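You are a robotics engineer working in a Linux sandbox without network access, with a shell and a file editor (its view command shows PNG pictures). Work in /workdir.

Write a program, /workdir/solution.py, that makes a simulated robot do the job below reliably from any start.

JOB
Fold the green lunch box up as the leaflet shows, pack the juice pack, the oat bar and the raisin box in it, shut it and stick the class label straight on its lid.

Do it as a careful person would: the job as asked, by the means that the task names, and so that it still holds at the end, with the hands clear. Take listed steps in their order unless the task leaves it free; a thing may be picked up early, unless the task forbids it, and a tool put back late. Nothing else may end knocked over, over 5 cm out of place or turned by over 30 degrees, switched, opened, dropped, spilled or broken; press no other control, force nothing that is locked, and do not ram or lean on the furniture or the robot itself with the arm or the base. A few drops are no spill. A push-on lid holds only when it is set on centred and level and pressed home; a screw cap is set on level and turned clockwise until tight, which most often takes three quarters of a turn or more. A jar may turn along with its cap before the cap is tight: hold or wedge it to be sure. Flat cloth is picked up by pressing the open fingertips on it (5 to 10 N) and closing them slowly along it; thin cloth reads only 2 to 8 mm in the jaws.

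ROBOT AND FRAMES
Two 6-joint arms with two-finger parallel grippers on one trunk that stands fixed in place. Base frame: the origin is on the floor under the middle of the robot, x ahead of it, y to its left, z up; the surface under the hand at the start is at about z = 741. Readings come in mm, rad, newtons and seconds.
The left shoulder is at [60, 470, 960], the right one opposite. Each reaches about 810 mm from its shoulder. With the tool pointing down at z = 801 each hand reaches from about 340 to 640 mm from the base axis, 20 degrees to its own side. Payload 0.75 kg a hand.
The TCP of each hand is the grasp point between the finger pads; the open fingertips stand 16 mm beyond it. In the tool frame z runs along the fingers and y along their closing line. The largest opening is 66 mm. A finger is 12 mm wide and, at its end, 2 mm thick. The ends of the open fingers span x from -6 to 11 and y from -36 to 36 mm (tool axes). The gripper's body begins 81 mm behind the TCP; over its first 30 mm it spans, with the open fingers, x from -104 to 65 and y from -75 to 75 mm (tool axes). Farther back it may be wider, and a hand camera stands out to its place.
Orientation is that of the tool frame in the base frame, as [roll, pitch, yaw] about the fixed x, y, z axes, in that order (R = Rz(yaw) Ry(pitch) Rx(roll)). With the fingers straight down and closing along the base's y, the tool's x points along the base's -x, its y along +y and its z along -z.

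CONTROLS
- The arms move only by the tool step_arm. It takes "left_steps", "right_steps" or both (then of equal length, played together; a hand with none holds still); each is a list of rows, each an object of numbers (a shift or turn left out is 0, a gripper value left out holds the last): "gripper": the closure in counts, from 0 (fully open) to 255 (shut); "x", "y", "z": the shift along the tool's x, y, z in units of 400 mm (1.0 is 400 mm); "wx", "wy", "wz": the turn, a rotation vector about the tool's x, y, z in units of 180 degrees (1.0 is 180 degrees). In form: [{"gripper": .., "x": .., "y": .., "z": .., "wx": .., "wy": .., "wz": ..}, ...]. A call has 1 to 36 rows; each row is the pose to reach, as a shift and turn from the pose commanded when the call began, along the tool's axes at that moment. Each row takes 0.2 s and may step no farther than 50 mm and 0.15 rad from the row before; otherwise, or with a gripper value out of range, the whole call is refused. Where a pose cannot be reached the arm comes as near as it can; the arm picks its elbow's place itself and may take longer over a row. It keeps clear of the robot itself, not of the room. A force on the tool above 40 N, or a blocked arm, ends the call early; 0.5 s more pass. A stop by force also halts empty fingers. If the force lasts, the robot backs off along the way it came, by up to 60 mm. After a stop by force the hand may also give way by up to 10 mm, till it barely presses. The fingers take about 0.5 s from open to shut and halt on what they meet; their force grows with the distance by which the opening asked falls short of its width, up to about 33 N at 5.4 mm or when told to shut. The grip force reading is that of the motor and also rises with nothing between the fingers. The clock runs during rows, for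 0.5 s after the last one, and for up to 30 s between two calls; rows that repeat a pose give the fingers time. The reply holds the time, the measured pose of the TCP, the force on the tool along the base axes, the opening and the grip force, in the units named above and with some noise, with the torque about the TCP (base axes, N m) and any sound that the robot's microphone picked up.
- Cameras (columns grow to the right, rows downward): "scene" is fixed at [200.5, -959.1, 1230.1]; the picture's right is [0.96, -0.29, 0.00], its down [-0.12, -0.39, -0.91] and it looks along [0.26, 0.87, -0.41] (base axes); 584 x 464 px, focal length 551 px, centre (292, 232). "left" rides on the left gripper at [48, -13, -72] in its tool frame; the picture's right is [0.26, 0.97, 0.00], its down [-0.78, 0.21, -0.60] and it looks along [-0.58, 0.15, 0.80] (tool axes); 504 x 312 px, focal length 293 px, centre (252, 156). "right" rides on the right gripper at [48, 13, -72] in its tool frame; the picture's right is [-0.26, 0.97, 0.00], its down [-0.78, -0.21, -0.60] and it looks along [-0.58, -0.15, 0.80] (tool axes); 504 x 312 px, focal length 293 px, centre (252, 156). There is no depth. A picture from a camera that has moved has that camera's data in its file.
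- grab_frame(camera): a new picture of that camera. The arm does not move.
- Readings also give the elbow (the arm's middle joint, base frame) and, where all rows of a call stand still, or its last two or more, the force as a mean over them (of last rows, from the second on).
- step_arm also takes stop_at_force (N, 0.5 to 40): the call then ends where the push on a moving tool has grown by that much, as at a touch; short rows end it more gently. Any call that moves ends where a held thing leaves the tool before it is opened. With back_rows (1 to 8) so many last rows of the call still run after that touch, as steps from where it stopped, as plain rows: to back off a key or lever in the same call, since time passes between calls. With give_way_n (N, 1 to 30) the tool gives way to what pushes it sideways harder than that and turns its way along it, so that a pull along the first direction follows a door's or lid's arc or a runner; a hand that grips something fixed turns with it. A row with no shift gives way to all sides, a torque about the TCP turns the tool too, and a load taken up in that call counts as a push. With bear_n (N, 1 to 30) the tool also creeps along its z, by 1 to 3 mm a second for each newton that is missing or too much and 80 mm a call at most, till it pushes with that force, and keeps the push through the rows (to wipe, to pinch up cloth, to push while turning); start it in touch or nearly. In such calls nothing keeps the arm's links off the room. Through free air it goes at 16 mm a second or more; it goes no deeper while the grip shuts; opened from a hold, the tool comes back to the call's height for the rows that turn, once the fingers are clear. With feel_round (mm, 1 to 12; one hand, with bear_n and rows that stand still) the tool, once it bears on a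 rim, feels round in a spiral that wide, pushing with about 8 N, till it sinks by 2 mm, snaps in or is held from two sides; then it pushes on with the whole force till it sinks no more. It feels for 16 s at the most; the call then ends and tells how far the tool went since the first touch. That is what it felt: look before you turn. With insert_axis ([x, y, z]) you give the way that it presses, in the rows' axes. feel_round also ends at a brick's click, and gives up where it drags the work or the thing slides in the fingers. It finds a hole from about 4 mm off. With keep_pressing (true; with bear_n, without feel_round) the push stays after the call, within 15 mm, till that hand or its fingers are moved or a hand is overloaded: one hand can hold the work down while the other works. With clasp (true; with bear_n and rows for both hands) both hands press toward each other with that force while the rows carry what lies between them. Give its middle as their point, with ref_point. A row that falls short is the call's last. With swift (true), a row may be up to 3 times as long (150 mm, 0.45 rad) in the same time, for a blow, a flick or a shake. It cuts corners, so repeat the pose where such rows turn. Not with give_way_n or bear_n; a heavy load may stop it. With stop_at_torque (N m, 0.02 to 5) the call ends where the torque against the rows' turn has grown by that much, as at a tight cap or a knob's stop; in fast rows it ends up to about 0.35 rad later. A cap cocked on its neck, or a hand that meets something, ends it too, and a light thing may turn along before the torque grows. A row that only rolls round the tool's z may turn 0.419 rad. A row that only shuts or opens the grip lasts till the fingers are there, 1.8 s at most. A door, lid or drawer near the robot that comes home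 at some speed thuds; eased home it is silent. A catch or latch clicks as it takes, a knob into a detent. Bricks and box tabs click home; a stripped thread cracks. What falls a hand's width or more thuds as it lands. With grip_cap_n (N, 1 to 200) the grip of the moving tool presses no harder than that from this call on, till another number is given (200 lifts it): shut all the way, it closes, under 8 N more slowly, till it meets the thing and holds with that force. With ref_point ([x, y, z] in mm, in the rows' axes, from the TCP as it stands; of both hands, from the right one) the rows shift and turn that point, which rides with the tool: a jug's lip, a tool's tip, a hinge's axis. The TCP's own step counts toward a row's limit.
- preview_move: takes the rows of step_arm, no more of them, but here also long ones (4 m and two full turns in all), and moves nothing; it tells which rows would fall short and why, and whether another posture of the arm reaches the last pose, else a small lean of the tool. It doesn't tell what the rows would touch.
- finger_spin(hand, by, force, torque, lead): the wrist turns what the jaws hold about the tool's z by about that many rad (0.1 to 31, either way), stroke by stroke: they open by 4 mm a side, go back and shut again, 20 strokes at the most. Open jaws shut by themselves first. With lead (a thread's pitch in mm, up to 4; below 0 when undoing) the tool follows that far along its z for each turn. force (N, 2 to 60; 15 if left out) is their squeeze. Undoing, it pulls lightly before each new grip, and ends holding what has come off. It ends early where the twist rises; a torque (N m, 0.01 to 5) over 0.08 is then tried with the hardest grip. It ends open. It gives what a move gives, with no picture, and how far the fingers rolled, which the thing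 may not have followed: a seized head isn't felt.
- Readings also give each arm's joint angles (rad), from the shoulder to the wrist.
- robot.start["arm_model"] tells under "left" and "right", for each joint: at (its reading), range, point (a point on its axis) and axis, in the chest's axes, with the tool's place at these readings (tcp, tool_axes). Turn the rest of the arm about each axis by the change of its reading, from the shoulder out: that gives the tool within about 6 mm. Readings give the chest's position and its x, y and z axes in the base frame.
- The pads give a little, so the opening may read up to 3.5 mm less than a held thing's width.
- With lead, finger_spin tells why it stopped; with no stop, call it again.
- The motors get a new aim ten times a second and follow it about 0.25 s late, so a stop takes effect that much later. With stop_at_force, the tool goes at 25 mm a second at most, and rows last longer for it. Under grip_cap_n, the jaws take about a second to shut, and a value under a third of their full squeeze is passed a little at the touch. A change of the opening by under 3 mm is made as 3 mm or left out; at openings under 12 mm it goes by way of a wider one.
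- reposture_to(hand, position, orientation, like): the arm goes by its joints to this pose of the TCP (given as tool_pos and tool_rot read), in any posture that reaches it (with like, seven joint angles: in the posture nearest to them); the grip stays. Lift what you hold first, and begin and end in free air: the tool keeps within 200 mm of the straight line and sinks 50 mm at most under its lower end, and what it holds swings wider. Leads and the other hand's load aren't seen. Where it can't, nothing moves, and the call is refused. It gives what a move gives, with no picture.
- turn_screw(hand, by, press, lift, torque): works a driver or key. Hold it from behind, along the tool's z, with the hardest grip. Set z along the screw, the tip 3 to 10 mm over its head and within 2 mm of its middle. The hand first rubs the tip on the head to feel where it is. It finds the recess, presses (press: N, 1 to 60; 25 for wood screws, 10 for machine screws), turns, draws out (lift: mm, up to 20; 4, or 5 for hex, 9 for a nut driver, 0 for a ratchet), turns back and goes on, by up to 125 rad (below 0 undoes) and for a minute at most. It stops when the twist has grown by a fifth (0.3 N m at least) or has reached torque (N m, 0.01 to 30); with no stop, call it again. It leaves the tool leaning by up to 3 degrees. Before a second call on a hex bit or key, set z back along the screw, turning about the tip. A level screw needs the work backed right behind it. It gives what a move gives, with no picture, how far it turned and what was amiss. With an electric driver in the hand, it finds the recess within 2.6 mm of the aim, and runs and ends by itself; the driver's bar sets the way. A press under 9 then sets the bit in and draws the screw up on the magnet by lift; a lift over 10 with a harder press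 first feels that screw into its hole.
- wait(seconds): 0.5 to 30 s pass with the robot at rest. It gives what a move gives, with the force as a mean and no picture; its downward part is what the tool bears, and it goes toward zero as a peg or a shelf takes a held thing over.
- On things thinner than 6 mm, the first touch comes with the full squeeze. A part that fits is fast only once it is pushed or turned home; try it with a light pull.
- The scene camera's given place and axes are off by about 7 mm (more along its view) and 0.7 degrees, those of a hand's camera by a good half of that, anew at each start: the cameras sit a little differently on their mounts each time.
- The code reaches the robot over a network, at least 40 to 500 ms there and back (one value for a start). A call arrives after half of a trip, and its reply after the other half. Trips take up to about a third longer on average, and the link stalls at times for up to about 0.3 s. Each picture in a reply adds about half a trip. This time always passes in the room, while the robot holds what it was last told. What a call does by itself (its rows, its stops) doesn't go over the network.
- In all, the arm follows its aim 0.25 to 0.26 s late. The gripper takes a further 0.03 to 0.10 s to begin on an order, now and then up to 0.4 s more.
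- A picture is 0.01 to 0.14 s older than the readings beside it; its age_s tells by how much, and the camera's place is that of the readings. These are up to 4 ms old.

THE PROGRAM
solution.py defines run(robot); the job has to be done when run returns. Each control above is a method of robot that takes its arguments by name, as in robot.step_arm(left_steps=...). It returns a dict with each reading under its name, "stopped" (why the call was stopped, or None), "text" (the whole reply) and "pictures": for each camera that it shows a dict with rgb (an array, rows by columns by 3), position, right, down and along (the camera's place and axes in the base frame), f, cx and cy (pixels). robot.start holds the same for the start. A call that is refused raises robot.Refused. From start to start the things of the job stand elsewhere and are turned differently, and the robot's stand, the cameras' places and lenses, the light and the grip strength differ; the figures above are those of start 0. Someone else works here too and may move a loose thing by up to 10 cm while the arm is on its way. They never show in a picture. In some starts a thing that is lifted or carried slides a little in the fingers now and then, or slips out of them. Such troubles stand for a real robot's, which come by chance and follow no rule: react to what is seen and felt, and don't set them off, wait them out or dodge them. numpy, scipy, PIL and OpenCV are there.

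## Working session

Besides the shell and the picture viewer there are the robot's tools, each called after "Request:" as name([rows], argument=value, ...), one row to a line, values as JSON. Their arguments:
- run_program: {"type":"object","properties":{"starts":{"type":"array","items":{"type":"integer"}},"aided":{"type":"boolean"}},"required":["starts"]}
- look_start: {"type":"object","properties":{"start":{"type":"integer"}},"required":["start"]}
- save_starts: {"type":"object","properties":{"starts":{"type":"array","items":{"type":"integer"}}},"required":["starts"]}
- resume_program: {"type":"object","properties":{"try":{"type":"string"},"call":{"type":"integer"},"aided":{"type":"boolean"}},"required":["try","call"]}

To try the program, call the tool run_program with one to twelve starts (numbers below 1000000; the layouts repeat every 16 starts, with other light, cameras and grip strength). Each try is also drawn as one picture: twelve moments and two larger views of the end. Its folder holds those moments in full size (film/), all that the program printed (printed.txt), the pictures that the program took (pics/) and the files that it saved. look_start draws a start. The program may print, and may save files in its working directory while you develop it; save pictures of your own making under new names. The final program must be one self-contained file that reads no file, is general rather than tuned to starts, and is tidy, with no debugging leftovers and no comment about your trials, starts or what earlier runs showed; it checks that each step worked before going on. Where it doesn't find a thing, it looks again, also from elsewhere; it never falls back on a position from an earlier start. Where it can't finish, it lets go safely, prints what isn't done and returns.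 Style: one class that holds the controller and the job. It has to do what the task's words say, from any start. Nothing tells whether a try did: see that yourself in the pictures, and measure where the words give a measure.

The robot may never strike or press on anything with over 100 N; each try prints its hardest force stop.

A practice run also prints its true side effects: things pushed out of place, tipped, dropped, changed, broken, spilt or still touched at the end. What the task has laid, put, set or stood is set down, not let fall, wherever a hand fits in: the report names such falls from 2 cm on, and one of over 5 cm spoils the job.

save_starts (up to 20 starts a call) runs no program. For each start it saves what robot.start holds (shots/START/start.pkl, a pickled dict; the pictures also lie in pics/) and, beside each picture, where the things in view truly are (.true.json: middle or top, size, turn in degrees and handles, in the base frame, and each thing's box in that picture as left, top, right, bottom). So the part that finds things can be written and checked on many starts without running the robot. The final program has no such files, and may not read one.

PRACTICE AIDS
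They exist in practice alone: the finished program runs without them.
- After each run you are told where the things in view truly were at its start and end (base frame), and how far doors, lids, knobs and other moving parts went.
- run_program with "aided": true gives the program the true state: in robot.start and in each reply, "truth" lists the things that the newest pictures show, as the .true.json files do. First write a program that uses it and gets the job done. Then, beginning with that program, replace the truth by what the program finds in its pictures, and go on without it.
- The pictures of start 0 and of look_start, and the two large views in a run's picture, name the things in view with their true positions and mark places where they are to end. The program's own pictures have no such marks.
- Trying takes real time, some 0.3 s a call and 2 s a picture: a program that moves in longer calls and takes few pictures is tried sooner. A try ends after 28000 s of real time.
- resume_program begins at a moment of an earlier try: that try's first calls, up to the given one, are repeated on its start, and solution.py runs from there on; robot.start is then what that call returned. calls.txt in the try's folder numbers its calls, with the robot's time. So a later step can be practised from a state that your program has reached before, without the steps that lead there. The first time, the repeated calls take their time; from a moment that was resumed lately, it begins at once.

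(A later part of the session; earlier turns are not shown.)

```bash
cd /workdir && cat dev/src/60_fold.py dev/harness.py dev/build.py dev/o.sh
```

```text
    # ---- Folding ----

    def across(self, name, along=0.0, flip=1, pitch=0.0, base=None):
        """Gives a maker of waypoints in the plane across a crease.

        Its point is (outward, upward) from the crease, and its lean is the direction from the
        fingertips to the wrist, counted like the crease's angle. Pitch leans the hand along the crease.
        """
        panel = self.panels[name]
        base = self.panel_poses()[panel.parent] if base is None else base
        plane = np.array([panel.out, Z])

        def waypoint(point, lean, opening, finger=0):
            back = polar(1, lean) @ plane
            origin = panel.pivot + along * panel.axis + point @ plane + 4.9 * abs(sin(pitch)) * back
            pose = frame(origin, -back * cos(pitch) - panel.axis * sin(pitch), flip * polar(1, lean + 90) @ plane)
            return self.at_tip(base @ pose, opening, finger * flip)
        return waypoint

    def carried_by(self, name):
        return [key for key, panel in self.panels.items() if self.panels[name].index in panel.chain]

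    @staticmethod
    def spring_back(peak):
        """The angle that a crease keeps of the largest that it was bent to."""
        return 0.58 * peak - 7

    def pinch_legs(self, name, tilt, dip, squeeze=4.2, **place):
        at = self.across(name, base=self.footing(), **place)
        length, angle = self.panels[name].length, max(self.angle(name), 0)
        slant = min(angle + dip, 16)
        lean = 90 + angle - slant
        heel = vec(-4.6, CARD / 2)
        span = length * (cos(slant) - 0.06 * sin(slant)) - heel[0]
        wide = min(span + 4, OPEN)
        return dict(enter=[at(heel + polar(height, lean), lean, wide, INNER) for height in (75, 6 + length * sin(slant))],
                    touch=[at(heel + polar(1, lean), lean, wide, INNER)],
                    press=[at(heel, lean, wide, INNER)],
                    lift=[at(heel, a, span - squeeze - 3.3 * ((a - lean + 15) // 22), INNER)
                          for a in (lean, lean, *spread(lean, 90 + tilt, 7.6))],
                    leave=[at(heel + (0, 3), 85 + tilt, span - 4, INNER), at(heel + (0, 6), 110, wide, INNER),
                           at(heel + (15, 0) + polar(80, 110), 110, OPEN, INNER)])

    def pinch(self, name, alongs, enough=19):
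        """Bends a flat panel up: one finger pins the card behind the crease, the other lifts the edge."""
        for dip in (2.4, 2.0, 2.8, 1.5, 2.4, 3.3, 1.0, 2.0):
            if self.angle(name) > enough:
                return
            variants = choices(tilt=(50, 40), dip=(dip,), along=alongs, pitch=(0, 12, -12), flip=(1, -1))
            legs = self.begin(partial(self.pinch_legs, name), variants, self.carried_by(name))
            push = 22 if self.angle(name) < 5 else 16
            self.move(legs['enter'], stride=15)
            self.settle(legs['enter'][-1], 1.2)
            with contextlib.suppress(Setback):
                self.move(legs['touch'], stride=4)
                self.move(legs['press'], dwell=2, push=push)
                self.move(legs['lift'], swing=8, push=0.7 * push)
            self.move(legs['leave'])
            self.state = self.bent({name: self.angle(name) + 20})
            self.review([([name], 0, 50)])
        raise Setback(f'the {name} does not come off the table')

    def holds_card(self):
        if not 1.0 < self.width() < 4.2:
            raise Setback('the card is not in the fingers')

    def grip_legs(self, name, edge, heading, flip, poses, slacks=(), axis=None, depth=17.0, opening=30.0):
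        """Takes a panel by its faces at a point of its edge, with the wrist toward heading, and leads it through poses.

        With slack, the hand stays behind the panel by that angle about the axis, and only the outer fingertip pushes it.
        """
        grip = frame(vec(*edge, CARD / 2), -vec(*polar(1, heading), 0), flip * Z)
        first = poses[0] @ grip
        first[:3, 3] = apply(self.panel_poses()[name], grip[:3, 3])
        aside = first @ shift(-flip * np.clip((first[2, 3] - self.state[TABLE] - 12) / 2, 5, opening / 2) * Y)
        reach = min(depth, (aside[2, 3] - self.state[TABLE] - 4) / max(-first[2, 2], 0.01))
        grip = grip @ shift(depth * Z)
        axis = self.panels[name].axis if axis is None else axis
        back = shift(-CARD / 2 * Z) @ grip
        lead = [self.at_tip(pose @ turn(axis, -slack, back[:3, 3]) @ back, 4 + depth * sin(min(slack, 90)) + slack / 15, OUTER * flip)
                if slack else self.at_tip(pose @ grip, 0) for pose, slack in itertools.zip_longest(poses, slacks)]
        return dict(enter=[self.at_tip(aside @ shift(ahead * Z), wide, OUTER * flip)
                           for ahead, wide in ((-50, opening + 20), (-12, opening), (reach, opening))],
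                    grip=[self.at_tip(blend(first @ shift(reach * Z), poses[0] @ grip, 0.7), 9), lead[0]],
                    lead=lead[1:],
                    leave=[self.at_tip(poses[-1] @ grip @ shift(-out * Z), wide)
                           for out, wide in ((0, 12), (0, 24), (depth + 12, 24), (depth + 55, OPEN))])

    def lead(self, legs):
        self.move(legs['enter'], stride=12)
        self.move(legs['grip'], stride=8, dwell=2)
        self.move(legs['lead'])
        self.move(legs['leave'])

    def handles(self):
        """The raised panels by which the box can be led: name, point of the edge, heading, angle."""
        found = []
        if self.angle('front') > 16:
            angles = [self.angle('front')] if self.angle('front') > 50 else (90, 65, 40)
            found += [('front', (x, -112.7), -90 + lean, angle) for lean in (0, 25, -25) for angle in angles for x in (35, -35)]
        return found

    def slide_legs(self, places, handle, flip):
        name, edge, heading, angle = handle
        poses = [self.pose_of(name, {name: a}) for a in spread(max(self.angle(name), 39), angle, 6)]
        poses += [self.footing(self.placed(place)) @ inv(self.footing()) @ poses[-1] for place in places]
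        return self.grip_legs(name, edge, heading, flip, poses)

    def drag_legs(self, places, spin):
        spots = [apply(self.footing(self.placed(place)), vec(0, 45, CARD)) for place in places]
        poses = [frame(spot, -Z, vec(*polar(1, spin), 0)) for spot in spots]
        return dict(enter=[self.at_tip(shift(height * Z) @ poses[0], OPEN) for height in (80, 8, 1)],
                    lead=[self.at_tip(pose, OPEN) for pose in poses], leave=[self.at_tip(shift(90 * Z) @ poses[-1], OPEN)])

    def slide(self, places, handles):
        """Slides the box along places, by a raised panel or else under the fingertips. False if no hand can."""
        if handles:
            make, variants = partial(self.slide_legs, places), choices(handle=handles, flip=(1, -1))
        else:
            make, variants = partial(self.drag_legs, places), choices(spin=self.state[YAW] + vec(0, 180))
        if not self.choose(make, variants, self.panels):
            return False
        legs = self.begin(make, variants, self.panels, may_shift=False)
        if handles:
            self.lead(legs)
            doubts = [([self.variant['handle'][0]], 10, 100)]
        else:
            self.move(legs['enter'], stride=15)
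            self.move(legs['lead'][:1], push=8)
            self.move(legs['lead'], stride=15, push=8)
            self.move(legs['lead'][-1:])
            self.move(legs['leave'])
            doubts = []
        self.state = self.placed(places[-1])
        self.review(doubts, slide=12)
        return True

    def wall_legs(self, name, side, peak, flip, lean=0):
        x, ear = SIDES[side], f'{side} back ear'
        rest = self.spring_back(peak) + 4
        if name == 'front':
            over = [(140, 0), (154, 20), (peak, 60), (peak, 60)]
            angles, slacks = through((max(self.angle(name), 38), 0), *over, *over[::-1], (rest, 0)).T
            return self.grip_legs(name, (35 * x, -112.7), -90 + x * lean, flip, [self.pose_of(name, {name: a}) for a in angles], slacks)
        start = max(self.angle(name) + 3, 18)
        keys = (start, max(self.angle(ear), 64 - 1.2 * start)), (90, 5), *[(peak, -12)] * 3, (rest, 5)
        return self.grip_legs(ear, (133 * x, 102), 90 - x * lean, flip, [self.pose_of(ear, {name: a, ear: e}) for a, e in through(*keys)], depth=22)

    def raise_wall(self, name, variants):
        """Takes a wall by its faces and bends it so far over that it springs back to nearly upright."""
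        self.lead(self.begin(partial(self.wall_legs, name), variants, self.carried_by(name)))
        self.state = self.bent({name: self.spring_back(self.variant['peak'])})
        self.review([([name], 0, 100)], slide=12)

    def pose_of(self, name, angles):
        return self.panel_poses(self.bent(angles))[name]

    def ear_legs(self, name, peak, flip, lean, tilt=6):
        """While the ear is turned, the far end of its wall is pressed on the table, so that the box does not turn along."""
        panel = self.panels[name]
        x, y = panel.out[0], self.panels[panel.parent].out[1]
        footing = self.footing()
        keys = (self.angle(name), 0), (90, tilt / 2), *[(peak, tilt)] * 2, (90, tilt / 2), (self.spring_back(peak) + 3, 0)
        poses = [footing @ turn(-x * Y, heel, vec(100 * x, 0, 0)) @ inv(footing) @ self.pose_of(name, {name: angle})
                 for angle, heel in through(*keys)]
        edge = np.interp(lean, (0, 40), (131, 145)) * x, np.interp(lean, (0, 40), (103.5, 95.5)) * y
        return self.grip_legs(name, edge, y * (90 - x * lean), flip, poses, depth=20)

    def fold_ear(self, name, variants):
        self.lead(self.begin(partial(self.ear_legs, name), variants, [name]))
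        self.state = self.bent({name: self.spring_back(self.variant['peak'])})
        self.review([([name], 0, 110)], slide=15)

    def side_legs(self, side, flip, pitch, y, curl=168):
        """Curls a side wall up by its edge, changes over to one fingertip on its back and pushes it down inside."""
        names = [f'{side} {part}' for part in ('outer', 'top', 'inner')]
        x, inner = SIDES[side], names[-1]
        keys = through((*map(self.angle, names), 0), (82, curl - 95, 13, 0), (85, 72, 13, 25), (88, 78, 14, 100))
        legs = self.grip_legs(inner, (221 * x, y), 90 - x * (90 + pitch), flip,
                              [self.pose_of(inner, dict(zip(names, key))) for key in keys], keys[:, 3], depth=16)
        at = self.across(names[0], -x * y, flip, x * pitch, self.footing())

        def pushing(angles, lean, opening=None):
            pose = inv(self.footing()) @ self.pose_of(inner, dict(zip(names, angles)))
            spot = apply(pose, vec(207 * x, 0, 0)) - self.panels[names[0]].pivot
            return at(vec(x * spot[0], spot[2]), lean, opening or min(58 * cos(angles[0]) + 7 - x * spot[0], OPEN), INNER)

        del legs['leave']
        legs['swap'] = [pushing((88, 78, 14), 78, 5), pushing((88, 80, 14), 104, 5), pushing((89, 81, 15), 104, 62)]
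        legs['push'] = [pushing((90, 85, 27), 96), pushing((90, 85, 40), 90), pushing((90, 85, 55), 90), pushing((90, 85, 71), 90)]
        legs['squeeze'] = [at(vec(-3.4, 15), 90, 0)]
        legs['leave'] = [at(vec(-3.4, height), 90, 36) for height in (15, 110)]
        return legs

    def heel_legs(self, side, by, peak, flip, lean=0):
        """Heels the tray over on the crease of a side wall, by the front wall or its ear, so that the table bends the crease."""
        x, outer, ear = SIDES[side], self.panels[f'{side} outer'], f'{side} front ear'
        name, edge = ('front', (60 * x, -112.7)) if by == 'wall' else (ear, (125 * x, -107))
        footing = self.footing()
        now = self.angle('front'), self.angle(ear)
        keys = (*now, 0, 0), (90, 90, 0, 0), (90, 90, 12, 2), (90, 90, peak, 2), (90, 90, peak, 2), (90, 90, 0, 0), (*now, 0, 0)
        poses = [shift(-sink * Z) @ footing @ turn(-outer.axis, heel, outer.pivot) @ inv(footing) @ self.pose_of(name, {'front': wall, ear: e})
                 for wall, e, heel, sink in through(*keys)]
        return self.grip_legs(name, edge, -90 - x * lean, flip, poses, depth=32)

    def crease_legs(self, side, peak, **place):
        """Takes a side wall so deep that the fingers span its two upper creases, and bends the lowest one alone."""
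        at = self.across(f'{side} outer', **place)
        angle = self.angle(f'{side} outer')
        lean = max(angle + 3, 28)
        rest = self.spring_back(peak) + 2

        def under(depth, gap):
            return at(polar(123, angle) - polar(depth, lean) - polar(gap, lean + 90), lean, OPEN, OUTER)

        def holding(angle, opening=0, radius=45):
            return at(polar(radius, angle), angle, opening)

        return dict(enter=[under(-45, 8), under(-8, 14), under(78, np.clip(angle - 15, 5, 14))],
                    grip=[holding(lean + 7, 6), holding(lean + 7)],
                    lead=[holding(a) for a, in through([lean + 7], [peak], [peak], [rest])],
                    leave=[holding(rest, 14), holding(rest, 36), holding(rest, 36, 135), holding(rest, OPEN, 175)])

    def top_legs(self, side, peak, **place):
        """Takes a side wall with the fingertips on its narrow top, and bends the middle crease alone."""
        at = self.across(f'{side} outer', **place)
        outer, top = self.angle(f'{side} outer'), self.angle(f'{side} top')
        rest = self.spring_back(peak)

        def holding(outer, top, opening=0, out=1.5):
            return at(polar(58, outer) + polar(out, outer + top), outer + top, opening)

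        return dict(enter=[holding(outer, top, 50, 110), holding(outer, top, 40, 75), holding(outer, top, 30)],
                    grip=[holding(outer, top, 8), holding(outer, top)],
                    lead=[holding(*angles) for angles in through((outer, top), (72, 20), (70, peak), (70, peak), (outer, rest))],
                    leave=[holding(outer, rest, 14), holding(outer, rest, 36), holding(outer, rest, 40, 80), holding(outer, rest, OPEN, 115)])


import builtins,pickle,base64,zlib,time,traceback
np.set_printoptions(precision=1,suppress=True,linewidth=220)
MOCK=None
_out=open('out.txt','w')
def print(*a): builtins.print(*a,file=_out,flush=True)
TN={'front':'front wall','back':'back wall','lid':'lid','flap':'tuck flap'}
for _s in SIDES:
    TN.update({f'{_s} front ear':f'{_s} front ear',f'{_s} back ear':f'{_s} back ear',f'{_s} outer':f'{_s} outer wall',f'{_s} top':f'{_s} wall top',f'{_s} inner':f'{_s} inner wall',f'{_s} wing':f'{_s} lid wing'})
def abbr(n): return ''.join(w[0] for w in n.split()) if ' ' in n else n[:2]
class Spy:
    def __init__(s,r): s.r=r; s.start=r.start; s.Refused=r.Refused; s.n=0; s.truth={}; s.new={}; s.note(r.start); s.log=[]
    def note(s,L):
        s.new={t['name'].replace('green lunch box ',''):t for t in L.get('truth') or []}; s.truth.update(s.new)
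    def __getattr__(s,name):
        def call(**k):
            L=getattr(s.r,name)(**k); s.n+=1; s.note(L)
            if name!='grab_frame':
                extra=[l for l in L['text'].split('\n') if not l.startswith(('left_','right_','t:','chest','left joints','right joints','stops so far'))]
                if extra: print('  !',s.n,' '.join(extra).split(';')[0][:110])
            return L
        return call
KEEP=('aim','adrift','push','variant','command','friction','opening','hand','things','casts','state','covariance','load','workers','table','memory')
class Dev(LunchBoxJob):
    verbose=0; cheat=False
    def __init__(s,robot):
        super().__init__(Spy(robot)); s.obs=[]; s.pics={}; s.ck={}
        if CKPT:
            d=pickle.loads(zlib.decompress(base64.b85decode(CKPT))); s.robot.n=d.pop('n'); s.robot.truth=d.pop('truth'); s.__dict__.update(d)
    def mark(s,name):
        s.ck[name]=pickle.dumps(dict({k:getattr(s,k) for k in KEEP if hasattr(s,k)},n=s.robot.n,truth=s.robot.truth)); print('== MARK',name,s.robot.n,'t',s.reply['t'],'cpu',round(time.process_time()))
    def prepare(s,cam,pic):
        v=super().prepare(cam,pic); v.n=s.robot.n
        s.pics[v.n,cam]=dict(pic={k:x for k,x in pic.items() if k!='rgb'},reply={k:x for k,x in s.reply.items() if k not in('pictures','truth','text','arm_model')},truth=s.robot.new,state=s.state.copy())
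        return v
    def brief(s,T=None):
        T=s.robot.new if T is None else T; b=T.get('green lunch box'); o=''
        if b: o='d%s %.1f t%s '%(apply(inv(s.footing()),vec(*b['centre'])-1.5*Z),wrap(b['yaw']-s.state[YAW]),b['tilt'])
        return o+' '.join('%s=%.0f'%(abbr(n),T[t]['now']) for n,t in TN.items() if t in T and abs(T[t]['now']-s.angle(n))>1.5)
    def observe(s,views,doubts=(),*a,**k):
        s.obs.append(dict(views=[(v.n,v.camera) for v in views],doubts=doubts,a=a,k=k,state=s.state.copy(),cov=s.covariance.copy(),things=pickle.dumps({n:(t.body.corners,t.pose) for n,t in s.things.items()}),casts={c:[np.median(x,0)] if x else [] for c,x in s.casts.items()},truth=dict(s.robot.truth)))
        old=s.state.copy(); ok=super().observe(views,doubts,*a,**k); T={}
        for v in views: T.update(s.pics[v.n,v.camera]['truth'])
        s.obs[-1].update(after=s.state.copy(),seen=T,ok=ok)
        print('obs%d'%(len(s.obs)-1),views[-1].n,''.join(v.camera[0] for v in views),'ok' if ok else 'FAIL','%d/%d'%s.quality[::-1],'mv %.0f %.0f'%(norm((s.state-old)[:2]),(s.state-old)[YAW]),' '.join('%s:%.0f'%(abbr(n) if n!='floor' else 'tip',s.angle(n)) for n,p in s.panels.items() if abs(s.state-old)[p.index]>2),'|',s.brief(T))
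        if s.cheat:
            for n,t in TN.items():
                if t in T and abs(T[t]['now']-s.angle(n))>3: s.state[s.panels[n].index]=T[t]['now']
        return ok
    def move(s,w,*a,**k):
        try: super().move(w,*a,**k)
        finally:
            if s.verbose:
                R=s.footing()[:3,:3]
                print('  mv',s.robot.n,'err',(apply(s.tool(),TIP)-apply(w[-1][0],TIP))@R,'F',(np.array(s.reply[s.hand+'_contact_force'])@R).round(),'w %.0f/%.1f %.0f'%(w[-1][1],s.width(),s.reply[s.hand+'_gripper_force']),s.brief())
    def slide(s,places,h):
        r=super().slide(places,h)
        if r: print('slid',places[-1]-places[0],'to',places[-1],s.variant)
        return r
    def begin(s,make,*a,**k):
        L=super().begin(make,*a,**k); print('begin',s.robot.n,getattr(make,'func',make).__name__,[x for x in getattr(make,'args',[]) if isinstance(x,str)],s.hand,*s.variant.values()); return L
    def why(s,make,variants,moving=(),hand='left',chart=True):
        R=np.arange(260,661,50); A=np.arange(-180,180,10); M=np.full((len(R),len(A)),-1.); PP=s.panel_poses()
        for v in variants:
            poses,_=s.course(make(**v)); B=[(b,p) for p in poses for b in [s.lens[hand]]+s.gripper]
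            g={n:s.gap(B,apply(PP[n],s.panels[n].body.cloud)) for n in s.panels if n not in moving}; g['table']=min(apply(p,b.corners)[:,2].min() for b,p in B)-s.state[TABLE]
            bad={n:round(x) for n,x in g.items() if x<1}
            if bad: print(*v.values(),bad); continue
            mv=np.array([[s.footing(s.placed((60+r,SHOULDER[hand][1],a))) for a in A] for r in R])@inv(s.footing())
            for b in(1,-1): M=np.maximum(M,s.joint_room(s.inverse(hand,mv[:,:,None]@np.array(poses),b)))
        d=s.state[:3]-SHOULDER[hand]; print('    -180     -90      0        90   now r %.0f yaw %.0f'%(norm(d[:2]),wrap(s.state[YAW]-bearing(d))))
        for r,m in zip(R,M):
            if chart and m.max()>0: print(r,''.join('#' if x>.15 else '+' if x>0 else '.' for x in m))
    def true_things(s):
        T=s.robot.truth
        for n,(size,_) in FOOD.items():
            if n in T: s.things[n]=SimpleNamespace(body=solid(corners(*np.outer(size,(-.5,.5)))),pose=shift(T[n]['centre'])@turn(Z,T[n]['yaw']))
        if 'class label' in T:
            t=T['class label']; s.things['feeder']=SimpleNamespace(body=solid(corners((-60,60),(-42,102),(-75,2))),pose=shift(t['centre'])@turn(Z,t['yaw']))
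    def true_table(s,i):
        cx,cy,n,d=((346,-134,-7,135),(406,114,31,279),(318,360,54,147),(354,-8,14,157),(355,-97,-1,120),(324,430,55,105),(297,25,12,164),(347,133,12,133),(309,389,52,226),(340,28,14,145),(195,639,54,136),(377,-28,4,115),(413,209,15,194),(417,-10,0,219),(506,25,-13,119),(372,-6,12,211))[i%16]
        s.table=shift(vec(cx,cy,s.state[TABLE]))@turn(Z,n)@shift(-d*X)
        s.things['leaflet']=SimpleNamespace(body=solid(np.vstack([corners((485,600),(-350,350),(0,)),corners((580,600),(-350,350),(200,))]),20),pose=s.table)
    def angles(s,cam='scene'):
        s.snap(cam); T=s.robot.truth; print('   now',' '.join('%s=%.0f'%(abbr(n),T[t]['now']) for n,t in TN.items() if t in T and abs(T[t]['now'])>2))
def run(robot):
    j=Dev(robot)
    try: test(j)
    except Exception as e: print(*['%s:%d'%(f.name,f.lineno) for f in traceback.extract_tb(e.__traceback__)][1:],repr(e))
    finally:
        j.mark('end'); pickle.dump(dict(obs=j.obs,pics=j.pics,ck=j.ck),open('log.pkl','wb'))
# usage: build.py [try mark] < test.py
import sys,glob,pickle,base64,zlib
src=''.join(open(f).read() for f in sorted(glob.glob('/workdir/dev/src/*.py')))
ck=''
if len(sys.argv)>2:
    d=glob.glob(f'/workdir/runs/{sys.argv[1]}*')[0]; b=pickle.load(open(d+'/log.pkl','rb'))['ck'][sys.argv[2]]
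    ck=base64.b85encode(zlib.compress(b)).decode(); print('resume',d.split('/')[-1],pickle.loads(b)['n'])
t=sys.stdin.read(); open('/workdir/dev/last_test.py','w').write(t)
s=src+'\nCKPT=%r\n'%ck+open('/workdir/dev/harness.py').read()+t
compile(s,'s','exec'); open('/workdir/solution.py','w').write(s)
#!/bin/bash
# o.sh [pattern-to-drop] : out.txt of the latest run(s)
n=$(ls /workdir/runs | sort | tail -1 | cut -d_ -f1)
for d in /workdir/runs/${n}_*; do echo "# $(basename $d)"; grep -Ev "${1:-^obs.* ok }" $d/out.txt | cut -c1-${W:-230}; done
```

```bash
cd /workdir && cat dev/src/30_sight.py dev/src/40_plan.py dev/src/50_survey.py
```

```text
    # ---- Seeing: one Kalman estimate of the box, the joint offsets and the cameras' mounts ----

    def snap(self, camera):
        return self.prepare(camera, self.robot.grab_frame(camera=camera)['pictures'][camera])

    def prepare(self, camera, picture):
        """A picture with its colours balanced, and what is needed to draw the scene into it."""
        rgb = cv2.GaussianBlur(np.float32(picture['rgb']), (0, 0), 0.7)
        grey = rgb[(rgb.min(2) > 50) & (rgb.max(2) < 245) & (rgb[..., 1] < 1.12 * rgb[..., 0]) & (rgb.min(2) > 0.6 * rgb.max(2))]
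        if len(grey) > 10000:
            self.casts[camera].append(np.median(grey / grey[:, 1:2], axis=0))
        rgb /= np.median(self.casts[camera] or [np.ones(3)], axis=0)
        red, green, blue = np.moveaxis(rgb, 2, 0)
        excess = np.minimum(green - red, 3 * (green - blue))
        card = np.clip((excess / (green + 8) - 0.06) / 0.28, 0, 1)
        mount = frame(np.array(picture['position'], float), np.array(picture['along']), np.array(picture['down']))
        joints = {hand: self.read_joints(hand) for hand in HANDS}
        if camera in HANDS:
            mount = inv(self.forward(camera, joints[camera])) @ mount
        return SimpleNamespace(
            camera=camera, rgb=rgb, excess=excess, card=card, mount=mount, joints=joints, jitter=np.zeros(6),
            vote=(2 * card - 1) * np.clip((rgb.max(2) - 30) / 25, 0, 1), focal=picture['f'],
            centre=vec(picture['cx'], picture['cy']) - 0.5, widths={hand: self.reply[hand + '_gripper_width'] for hand in HANDS})

    def eye(self, view, state=None):
        """The camera's true pose and focal length."""
        errors = (self.state if state is None else state)[BLOCK[view.camera]:][:13]
        mount = errors[6:12] + view.jitter
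        pose = view.mount @ shift(mount[3:]) @ turn(mount[:3])
        if view.camera in HANDS:
            pose = self.forward(view.camera, view.joints[view.camera] + np.radians(errors[:6])) @ pose
        return pose, view.focal * (1 + errors[12] / 100)

    def project(self, view, points, state=None):
        pose, focal = self.eye(view, state)
        local = (points - pose[:3, 3]) @ pose[:3, :3]
        return view.centre + focal * local[..., :2] / np.maximum(local[..., 2:], 1.0)

    def on_level(self, view, pixels, height):
        """The points at this height that the pixels show."""
        pose, focal = self.eye(view)
        rays = np.insert((pixels - view.centre) / focal, 2, 1, axis=-1) @ pose[:3, :3].T
        return pose[:3, 3] + rays * (height - pose[2, 3]) / np.minimum(rays[..., 2:], -1e-3)

    @staticmethod
    def sample(image, pixels):
        pixels = np.float32(pixels)
        return cv2.remap(image, pixels[..., 0], pixels[..., 1], cv2.INTER_LINEAR)

    @staticmethod
    def in_picture(view, pixels, border=4):
        return ((pixels > border) & (pixels < np.array(view.card.shape[::-1]) - 1 - border)).all(-1)

    def screened(self, view, points, state=None, without=()):
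        """Which points the robot or the other things may hide in this view."""
        state = self.state if state is None else state
        eye = self.eye(view, state)[0][:3, 3]
        result = self.hidden(eye, points, self.room_bodies(without), 4)
        for hand in HANDS:
            q = view.joints[hand] + np.radians(state[BLOCK[hand]:][:6])
            bodies = self.arm_bodies(hand, q, view.widths[hand])
            if hand == view.camera:
                result |= self.hidden(eye, points, bodies[-2:], 2.5)
            else:
                result |= self.hidden(eye, points, bodies + [(self.pedestal, shift(SHOULDER[hand]))], 8)
        return result

    def edges(self, view, state, names):
        """Points on those rims of the panels' green faces that stand out, with their pixels and normals in the picture."""
        eye = self.eye(view, state)[0][:3, 3]
        poses = self.panel_poses(state)
        parts = []
        for name in names:
            panel, pose = self.panels[name], poses[name]
            inside = apply(inv(pose), eye)[2] > CARD / 2
            used = panel.cut | (not inside and abs(state[panel.index]) > 45) & (panel.outward @ panel.out < -0.99)
            outward = panel.outward[used] @ pose[:3, :3].T
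            moved_by = np.zeros((used.sum(), STATES))
            moved_by[:, list(range(CREASES.start)) + panel.chain] = 1
            near, far = (apply(pose, panel.rim[used] + face * CARD * Z) for face in (inside, not inside))
            parts.append((near, far, outward, np.cross(outward, pose[:3, 2]), moved_by))
        points, far, outward, along, moved_by = (np.vstack(part) for part in zip(*parts))
        pixels, behind, inner, ahead = self.project(view, np.array([points, far, points - 25 * outward, points + along]), state)
        normals = unit(ahead - pixels)[:, ::-1] * (1, -1)
        depth = ((pixels - inner) * normals).sum(1)
        normals *= np.sign(depth)[:, None]
        distinct = self.sample(self.silhouette(view, state), (pixels + 3.5 * normals)[None])[0] == 0
        distinct |= ((behind - pixels) * normals).sum(1) > 1.2
        kept = np.flatnonzero(distinct & self.in_picture(view, pixels) & (np.abs(depth) > 3) & (norm(points - eye, axis=1) > 45))
        both = np.vstack([points[kept], points[kept] - outward[kept] * 75 / np.abs(depth[kept, None])])
        covered = self.hidden(eye, both + 0.5 * unit(eye - both), self.box_bodies(state)).reshape(2, -1).any(0)
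        kept = kept[~covered & ~self.screened(view, points[kept], state)]
        weights = np.minimum(1, norm(ahead - pixels, axis=1))
        return points[kept], pixels[kept], normals[kept], weights[kept], moved_by[kept]

    def silhouette(self, view, state):
        mask = np.zeros(view.card.shape, np.uint8)
        for body, pose in self.box_bodies(state):
            pixels = np.clip(self.project(view, apply(pose, body.corners), state), -4000, 4000)
            cv2.fillConvexPoly(mask, cv2.convexHull(np.int32(np.round(4 * pixels))), 1, shift=2)
        return mask

    def match(self, view, pixels, normals, scale):
        """How far along each normal the green ends, and how clearly."""
        steps = np.arange(-8, 9)
        lines = pixels[:, None] + scale * steps[:, None] * normals[:, None]
        card = self.sample(view.card, lines)
        drop = (card[:, :-3] + card[:, 1:-2] - card[:, 2:-1] - card[:, 3:]) / 2 * self.in_picture(view, lines[:, 3:], 0)
        places = steps[1:-2] + 0.5
        if scale > 1:
            drop *= self.sample(view.vote, lines)[:, 3:] < -0.5
        best = (drop / (1 + (places / 5) ** 2)).argmax(1)
        offsets = places[best]
        if scale == 1:
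            fall = np.maximum(-np.diff(self.sample(view.excess, lines)), 1e-3) ** 2
            fall *= np.abs(steps[1:] - 0.5 - offsets[:, None]) <= 2
            offsets = (fall * (steps[1:] - 0.5)).sum(1) / fall.sum(1)
        return scale * offsets, drop[np.arange(len(best)), best]

    def twists(self, view, state):
        """For each entry of the estimate and of the view's jitter, the motion (turn, shift) that it stands for."""
        twists = np.zeros((STATES + 6, 6))

        def about(axis, point):
            return np.radians(np.r_[axis, np.cross(point, axis)])

        twists[:3, 3:] = np.eye(3)
        twists[YAW] = about(Z, state[:3])
        for name, pose in self.panel_poses(state).items():
            panel, way = (self.panels['back'], -1) if name == 'floor' else (self.panels[name], 1)
            twists[self.panels[name].index] = about(way * pose[:3, :3] @ panel.axis, apply(pose, panel.pivot))
        first, pose = BLOCK[view.camera], self.eye(view, state)[0]
        if view.camera in HANDS:
            links = self.links(view.camera, view.joints[view.camera] + np.radians(state[first:first + 6]))
            twists[first:first + 6] = [about(link[:3, axis], link[:3, 3]) for link, axis in zip(links, JOINT_AXES)]
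        twists[first + 6:first + 9] = [about(axis, pose[:3, 3]) for axis in pose[:3, :3].T]
        twists[first + 9:first + 12, 3:] = pose[:3, :3].T
        twists[STATES:] = twists[first + 6:first + 12]
        return twists

    def residuals(self, view, state, names, scale):
        """The misfit of the box's edges in pixels, their weights, and how the estimate moves them."""
        points, pixels, normals, weights, moved_by = self.edges(view, state, names)
        if not len(points):
            return np.zeros(0), np.zeros(0), np.zeros((0, STATES + 6))
        offsets, clearness = self.match(view, pixels, normals, scale)
        weights = weights * (clearness > (0.5 if scale > 1 else 0.2))
        if scale > 1:
            weights *= self.sample(self.silhouette(view, state), (pixels + (8 + scale) * normals)[None])[0] == 0
        pose, focal = self.eye(view, state)
        slant = ((pixels - view.centre) * normals).sum(1)
        pull = np.c_[focal * normals, -slant] @ pose[:3, :3].T / ((points - pose[:3, 3]) @ pose[:3, 2])[:, None]
        moved_by[:, CREASES.stop:] = -1
        slopes = np.c_[np.cross(points, pull), pull] @ self.twists(view, state).T * np.c_[moved_by, -np.ones((len(points), 6))]
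        slopes[:, BLOCK[view.camera] + 12] = slant / 100
        return offsets, weights, slopes

    def fit(self, views, state, scales, names):
        """Refines a guess against the views, from coarse to fine, held by what was known before."""
        size = STATES + 6 * len(views)
        known = np.diag(np.r_[np.zeros(STATES), np.tile([0.08] * 3 + [0.4] * 3, len(views)) ** -2.0])
        known[:STATES, :STATES] = inv(self.covariance)
        before, guess = (np.r_[values, np.zeros(size - STATES)] for values in (self.state, state))
        for scale in scales:
            parts = []
            for i, view in enumerate(views):
                own = STATES + 6 * i + np.arange(6)
                view.jitter = guess[own]
                offsets, weights, slopes = self.residuals(view, guess[:STATES], names, scale)
                wide = np.zeros((len(offsets), size))
                wide[:, np.r_[:STATES, own]] = slopes
                parts.append((offsets, weights, wide))
            offsets, weights, slopes = (np.concatenate(part) for part in zip(*parts))
            step = np.zeros(size)
            for tolerance in (4, 2, 1, 1):
                trust = weights / (1 + ((offsets - slopes @ step) / (tolerance * scale)) ** 2) ** 2 / (1.5 * scale) ** 2
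                information = known + slopes.T * trust @ slopes
                step = np.linalg.solve(information, slopes.T @ (trust * offsets) + known @ (before - guess))
            guess = guess + step
        return guess[:STATES], inv(information)[:STATES, :STATES]

    def agreement(self, view, state, names, tolerance=2.5):
        """The length of rim that should show, and how much of it does."""
        _, pixels, normals, weights, _ = self.edges(view, state, names)
        if not len(pixels):
            return np.zeros(2)
        offsets, clearness = self.match(view, pixels, normals, 1)
        weights = weights * (self.sample(view.rgb, (pixels - 3 * normals)[None])[0].max(1) > 35)
        return vec(weights.sum(), weights @ (np.clip(clearness / 0.25, 0, 1) * np.exp(-0.5 * (offsets / tolerance) ** 2)))

    def likeness(self, views, state):
        """How well a guess explains the views, by area and by edges."""
        return sum((view.vote * self.silhouette(view, state)).sum() + self.agreement(view, state, self.panels) @ (-25, 60)
                   for view in views)

    def search(self, views, state, reach, yaws):
        """The place on the table, within reach of the guess, where the box covers most green."""
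        state = state.copy()
        points = apply(inv(self.footing(state)), self.cloud(self.box_bodies(state)))
        points = points[self.random.choice(len(points), 300, replace=False)]
        for span, turns in ((reach, yaws), (reach / 8, np.arange(-8, 9, 2))):
            places = state[:3] + corners(*[np.linspace(-span, span, 25)] * 2, (0,))
            turns = state[YAW] + turns
            scores = np.array([sum(self.sample(view.vote, self.project(view, places[:, None] + apply(turn(Z, yaw), points))).sum(1)
                                   for view in views) for yaw in turns])
            i, j = np.unravel_index(scores.argmax(), scores.shape)
            state[:3], state[YAW] = places[j], turns[i]
        return state

    def direction(self, *names):
        """The change of the estimate in which these creases move together."""
        return np.eye(STATES)[[self.panels[name].index for name in names]].sum(0)

    def loosen(self, slide=6.0, bend=2.0):
        """Allows for what a touch may have done to the box."""
        doubt = np.zeros(STATES)
        doubt[[BOX_X, BOX_Y, YAW]] = slide, slide, slide / 2
        doubt[TIPPED:CREASES.stop] = np.where(np.abs(self.state[TIPPED:CREASES.stop]) > 4, bend, bend / 2)
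        self.covariance += np.diag(doubt ** 2)

    def observe(self, views, doubts=(), scales=(5, 2.5, 1, 1)):
        """Updates the estimate from the views. A doubt is (names of creases, lowest, highest angle) to scan over."""
        moving = {self.panels[name].index for names, _, _ in doubts for name in names}
        steady = [name for name, panel in self.panels.items() if not moving & set(panel.chain)]
        for names, _, _ in doubts:
            self.covariance += 20 ** 2 * np.outer(self.direction(*names), self.direction(*names))
        for lost in (False, True):
            state = self.state
            if lost:
                self.loosen(slide=40)
                state = self.search(views, state, 130, np.arange(-40, 41, 8))
            if doubts:
                state = self.fit(views, state, scales[:-1], steady)[0]
            for names, low, high in list(doubts) * min(len(doubts), 2):
                change = self.direction(*names)
                guesses = [state + change * (angle - state[self.panels[names[0]].index]) for angle in spread(low, high, 3 / len(names))]
                state = max(guesses, key=lambda guess: self.likeness(views, guess))
            state, covariance = self.fit(views, state, scales, self.panels)
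            expected, found = sum(self.agreement(view, state, self.panels) for view in views)
            self.quality = (expected, found)
            if found > max(0.6 * expected, 15):
                self.state, self.covariance = state, covariance
                return True
        return False

    # ---- Planning ----

    def obstacles(self, hand, without=(), other_posture=None):
        """Points on everything but the box and this arm."""
        other = HANDS[hand == 'left']
        other_arm = self.arm_bodies(other, self.posture(other) if other_posture is None else other_posture, OPEN)
        return self.cloud(self.room_bodies(without) + other_arm + [(self.pedestal, shift(SHOULDER[hand]))])

    def clearance(self, hand, q, opening, points):
        """How far the arm, with what it carries, keeps from the points, the table and itself."""
        bodies = self.arm_bodies(hand, q, opening)
        bodies += [(body, bodies[0][1] @ pose) for body, pose in self.load]
        lowest = min(apply(pose, body.corners)[:, 2].min() for body, pose in bodies)
        return min(lowest - self.state[TABLE], self.gap(bodies, points), self.gap(bodies[4:6], self.cloud(bodies[3:4])) + 5)

    def joint_rows(self, hand, start, goal):
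        """Postures from start to goal, near enough to each other to be rows."""
        poses = [self.forward(hand, q) for q in np.linspace(start, goal, 9)]
        need = max(max(norm(b[:3, 3] - a[:3, 3]) / 34, norm(turn_between(a, b)) / 6.2) for a, b in zip(poses, poses[1:]))
        return np.linspace(start, goal, int(max(8 * need, np.abs(goal - start).max() / 0.25)) + 2)[1:]

    def route(self, hand, goal, opening):
        """A clear way to a posture, through raised postures if need be."""
        start = self.aim[hand] + self.offsets(hand)
        points = np.vstack([self.obstacles(hand), self.cloud(self.box_bodies())])
        ends = [self.clearance(hand, q, opening, points) - 2 for q in (start, goal)]
        for attempt in range(60):
            vias = [q - min(0.15 * attempt, 0.6) * vec(0, 1, 0, 0, 0, 0) + (attempt > 4) * self.random.normal(0, 0.2, 6)
                    for q in (start, goal)]
            if attempt > 4:
                vias = [q + (via - q) * self.random.uniform(0.3, 1.3) for q, via in zip((start, goal), vias)]
            stops = [start] + [np.clip(via, JOINT_LOW, JOINT_HIGH) for via in vias if attempt] + [goal]
            qs = np.vstack([self.joint_rows(hand, a, b) for a, b in zip(stops, stops[1:])])
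            if all(self.clearance(hand, qs[i], opening, points) > min(18, ends[0] + 3 * i, ends[1] + 3 * max(len(qs) - 2 - i, 0))
                   for i in self.random.permutation(len(qs))):
                return qs
        raise Setback('there is no clear way for the arm')

    def travel(self, hand, goal, opening=None):
        """Takes a hand to a true posture and makes it the working hand."""
        if hand != self.hand:
            self.park(self.hand)
        opening = self.opening[hand] if opening is None else opening
        qs = self.route(hand, goal, opening) - self.offsets(hand)
        self.hand = hand
        self.drive(hand, qs, [opening] * len(qs))
        if hand in self.adrift or np.abs(self.read_joints(hand) - qs[-1]).max() > 0.2:
            self.reposture(hand, qs[-1])

    def park(self, hand):
        if np.abs(self.posture(hand) - PARKED).max() > 0.15:
            self.hand = hand
            self.travel(hand, PARKED, OPEN)

    def look(self, target, toward=Z, distance=210.0, insist=4.0, hand=None, roll=None):
        """A hand camera's picture of the target, from as near to the given side as is handy."""
        hand = hand or self.hand
        sides = [unit(toward)] + [vec(cos(a) * cos(e), sin(a) * cos(e), sin(e)) for e in (78, 60, 42) for a in range(0, 360, 30)]
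        cameras = np.array([frame(target + distance * side, -side, vec(1, 0.1, 0.01)) @ turn(Z, spin)
                            for side in sides for spin in range(0, 360, 30)])
        qs = self.inverse(hand, cameras @ inv(MOUNT[hand]), 1)
        cost = norm(qs - self.posture(hand), axis=1) + insist * norm(cameras[:, :3, 2] + unit(toward), axis=1)
        if roll is not None:
            cost += 2 * np.abs(qs[:, 5] - roll)
        points = np.vstack([self.obstacles(hand), self.cloud(self.box_bodies())])
        for i in np.argsort(cost):
            if self.joint_room(qs[i:i + 1]) > 0 and self.clearance(hand, qs[i], OPEN, points) > 22:
                self.travel(hand, qs[i], OPEN)
                return self.snap(hand)
        raise Setback('there is no place to look from')

    @staticmethod
    def at_tip(pose, opening, finger=0):
        """The waypoint that puts the tip of a finger (-1 or 1), or the point between the tips, at a pose."""
        return pose @ shift(-TIP - finger * opening / 2 * Y), opening

    def stroke_is_clear(self, hand, qs, openings, things, panels):
        """The whole hand keeps off the things; all but the fingers keeps off the table and these panels."""
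        return all(self.gap(self.arm_bodies(hand, qs[i], openings[i]), things) > 7 and self.clearance(hand, qs[i], None, panels) > 0.5
                   for i in self.random.permutation(len(qs)))

    def choose(self, make, variants, moving=(), touching=(), margin=0.0):
        """The hand, first posture and variant for a stroke. make(**variant) gives its legs, each a list of waypoints."""
        panels = self.cloud(self.box_bodies(without=moving) or [(self.plate, np.eye(4))])
        options = []
        for rank, variant in enumerate(variants):
            poses, openings = self.course(make(**variant))
            for hand, bend in itertools.product(self.workers, (1, -1)):
                qs = self.inverse(hand, poses, bend)
                room = self.joint_room(qs)
                if room > margin:
                    cost = 0.2 * rank / len(variants) - min(room, 0.25) + 0.01 * norm(qs[0] - self.posture(hand))
                    options.append((cost, hand, qs, openings, variant))
        for _, hand, qs, openings, variant in sorted(options, key=lambda option: option[0]):
            if self.stroke_is_clear(hand, qs, openings, self.obstacles(hand, touching, PARKED), panels):
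                return hand, qs[0], variant
        return None

    def begin(self, make, variants, moving=(), touching=(), may_shift=True):
        """Brings a hand to the start of a stroke, checks that the box is still there, and gives the stroke's legs."""
        for _ in range(8):
            choice = self.choose(make, variants, moving, touching)
            if choice is None:
                if not may_shift:
                    break
                self.make_way(make, variants, moving, touching)
                continue
            hand, q, variant = choice
            planned, opening = make(**variant)['enter'][0]
            self.travel(hand, q, opening)
            self.loosen(1.0, 0.5)
            if not self.observe([self.snap(hand)], scales=(2.5, 1, 1)):
                self.review()
                continue
            self.variant, legs = variant, make(**variant)
            if norm(legs['enter'][0][0][:3, 3] - planned[:3, 3]) < 15:
                return legs
        raise Setback('the hand cannot get at the box')

    def review(self, doubts=(), slide=6.0):
        """Looks what a stroke has done to the box, from more sides if the first look leaves it in doubt."""
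        self.loosen(slide)
        views = [self.snap('scene'), self.snap(self.hand)]
        for attempt in range(4):
            if self.observe(views, doubts):
                return
            toward = apply(turn(Z, self.state[YAW] + 50 * (-1) ** attempt), vec(0, -0.5, 1))
            hand_view = self.look(apply(self.footing(), vec(0, 20, 30)), toward, 260)
            views = [self.snap('scene'), hand_view]
        raise Setback('the box cannot be made out')

    def course(self, legs):
        """The poses and openings of a whole stroke, in coarse steps."""
        waypoints = sum(legs.values(), [])
        return self.rows(waypoints[:1] + waypoints, swing=12)

    def placed(self, place):
        """The estimate with the box at another place (x, y, yaw)."""
        state = self.state.copy()
        state[PLACE] = place
        return state

    def elbow_room(self, places):
        """For each place, how far the box would keep from the other things, and its floor from the table's edge."""
        own = apply(inv(self.footing()), self.cloud(self.box_bodies()))[::5]
        others = cKDTree(self.cloud(self.room_bodies()))
        room = []
        for place in places:
            footing = self.footing(self.placed(place))
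            inside = apply(inv(self.table) @ footing, self.panels['floor'].body.corners)[:, 0].min()
            room.append(min(others.query(apply(footing, own), distance_upper_bound=40)[0].min(), inside))
        return np.array(room)

    def make_way(self, make, variants, moving, touching):
        """Shifts the box to the nearest place where the stroke can be made."""
        state, here = self.state, self.state[PLACE]
        handles = self.handles()
        steps = corners(*[np.arange(-240, 241, 30)] * 2, np.arange(-180, 180, 15) if handles else (0,))
        moves = np.array([self.footing(self.placed(here + step)) for step in steps]) @ inv(self.footing())
        room = np.full(len(steps), -1.0)
        for variant in variants:
            poses = moves[:, None] @ np.array(self.course(make(**variant))[0])
            for hand, bend in itertools.product(self.workers, (1, -1)):
                room = np.maximum(room, self.joint_room(self.inverse(hand, poses, bend)))
        cost = norm(steps * (1, 1, 2), axis=1) - 800 * np.minimum(room, 0.25)
        least = min(self.elbow_room([here])[0] - 3, 22)
        for i in np.argsort(cost):
            places = here + np.outer(spread(0, 1, 20 / (1 + norm(steps[i] * (1, 1, 3)))), steps[i])
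            if room[i] < 0.08 or self.elbow_room(places[-1:])[0] < least or self.elbow_room(places).min() < least:
                continue
            self.state = self.placed(places[-1])
            possible = self.choose(make, variants, moving, touching, 0.08)
            self.state = state
            if possible and any(self.slide(places[:1 + len(places) // parts], handles) for parts in (1, 2)):
                return
        raise Setback('there is no room to turn the box')

    # ---- Finding the things ----

    def wake(self):
        """Raises both hands; this also tells exactly what pose they are commanded to."""
        for hand in HANDS:
            self.reposture(hand, self.read_joints(hand) - vec(0, 0.15, 0, 0, 0, 0))

    def find_blank(self):
        view = self.snap('scene')
        _, _, sizes, middles = cv2.connectedComponentsWithStats(np.uint8(view.vote > 0))
        self.state[:3] = self.on_level(view, middles[1 + sizes[1:, 4].argmax()], self.state[TABLE])
        self.state = self.search([view], self.state, 200, np.arange(0, 360, 10))
        return self.observe([view])

    def calibrate(self, hand):
        """Looks at the blank from many postures, which shows the arm's joint offsets."""
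        home = bearing(SHOULDER[hand] - self.state[:3])
        for spot, side, rise, distance, roll in (((0, 50), 0, 65, 330, 0), ((-120, 0), 70, 45, 200, -1.2), ((-90, 140), 160, 65, 180, -2.6),
                                                 ((110, 110), 0, 80, 170, -2.6), ((130, -50), -90, 45, 180, 0), ((-110, -80), -70, 45, 170, 1.4),
                                                 ((120, 60), 90, 70, 170, 2.6), ((-120, 70), 0, 50, 170, 1.2)):
            toward = vec(cos(home + side) * cos(rise), sin(home + side) * cos(rise), sin(rise))
            view = self.look(apply(self.footing(), vec(*spot, 0)), toward, distance, hand=hand, roll=roll)
            self.observe([view], scales=(8, 5, 2.5, 1, 1))
```

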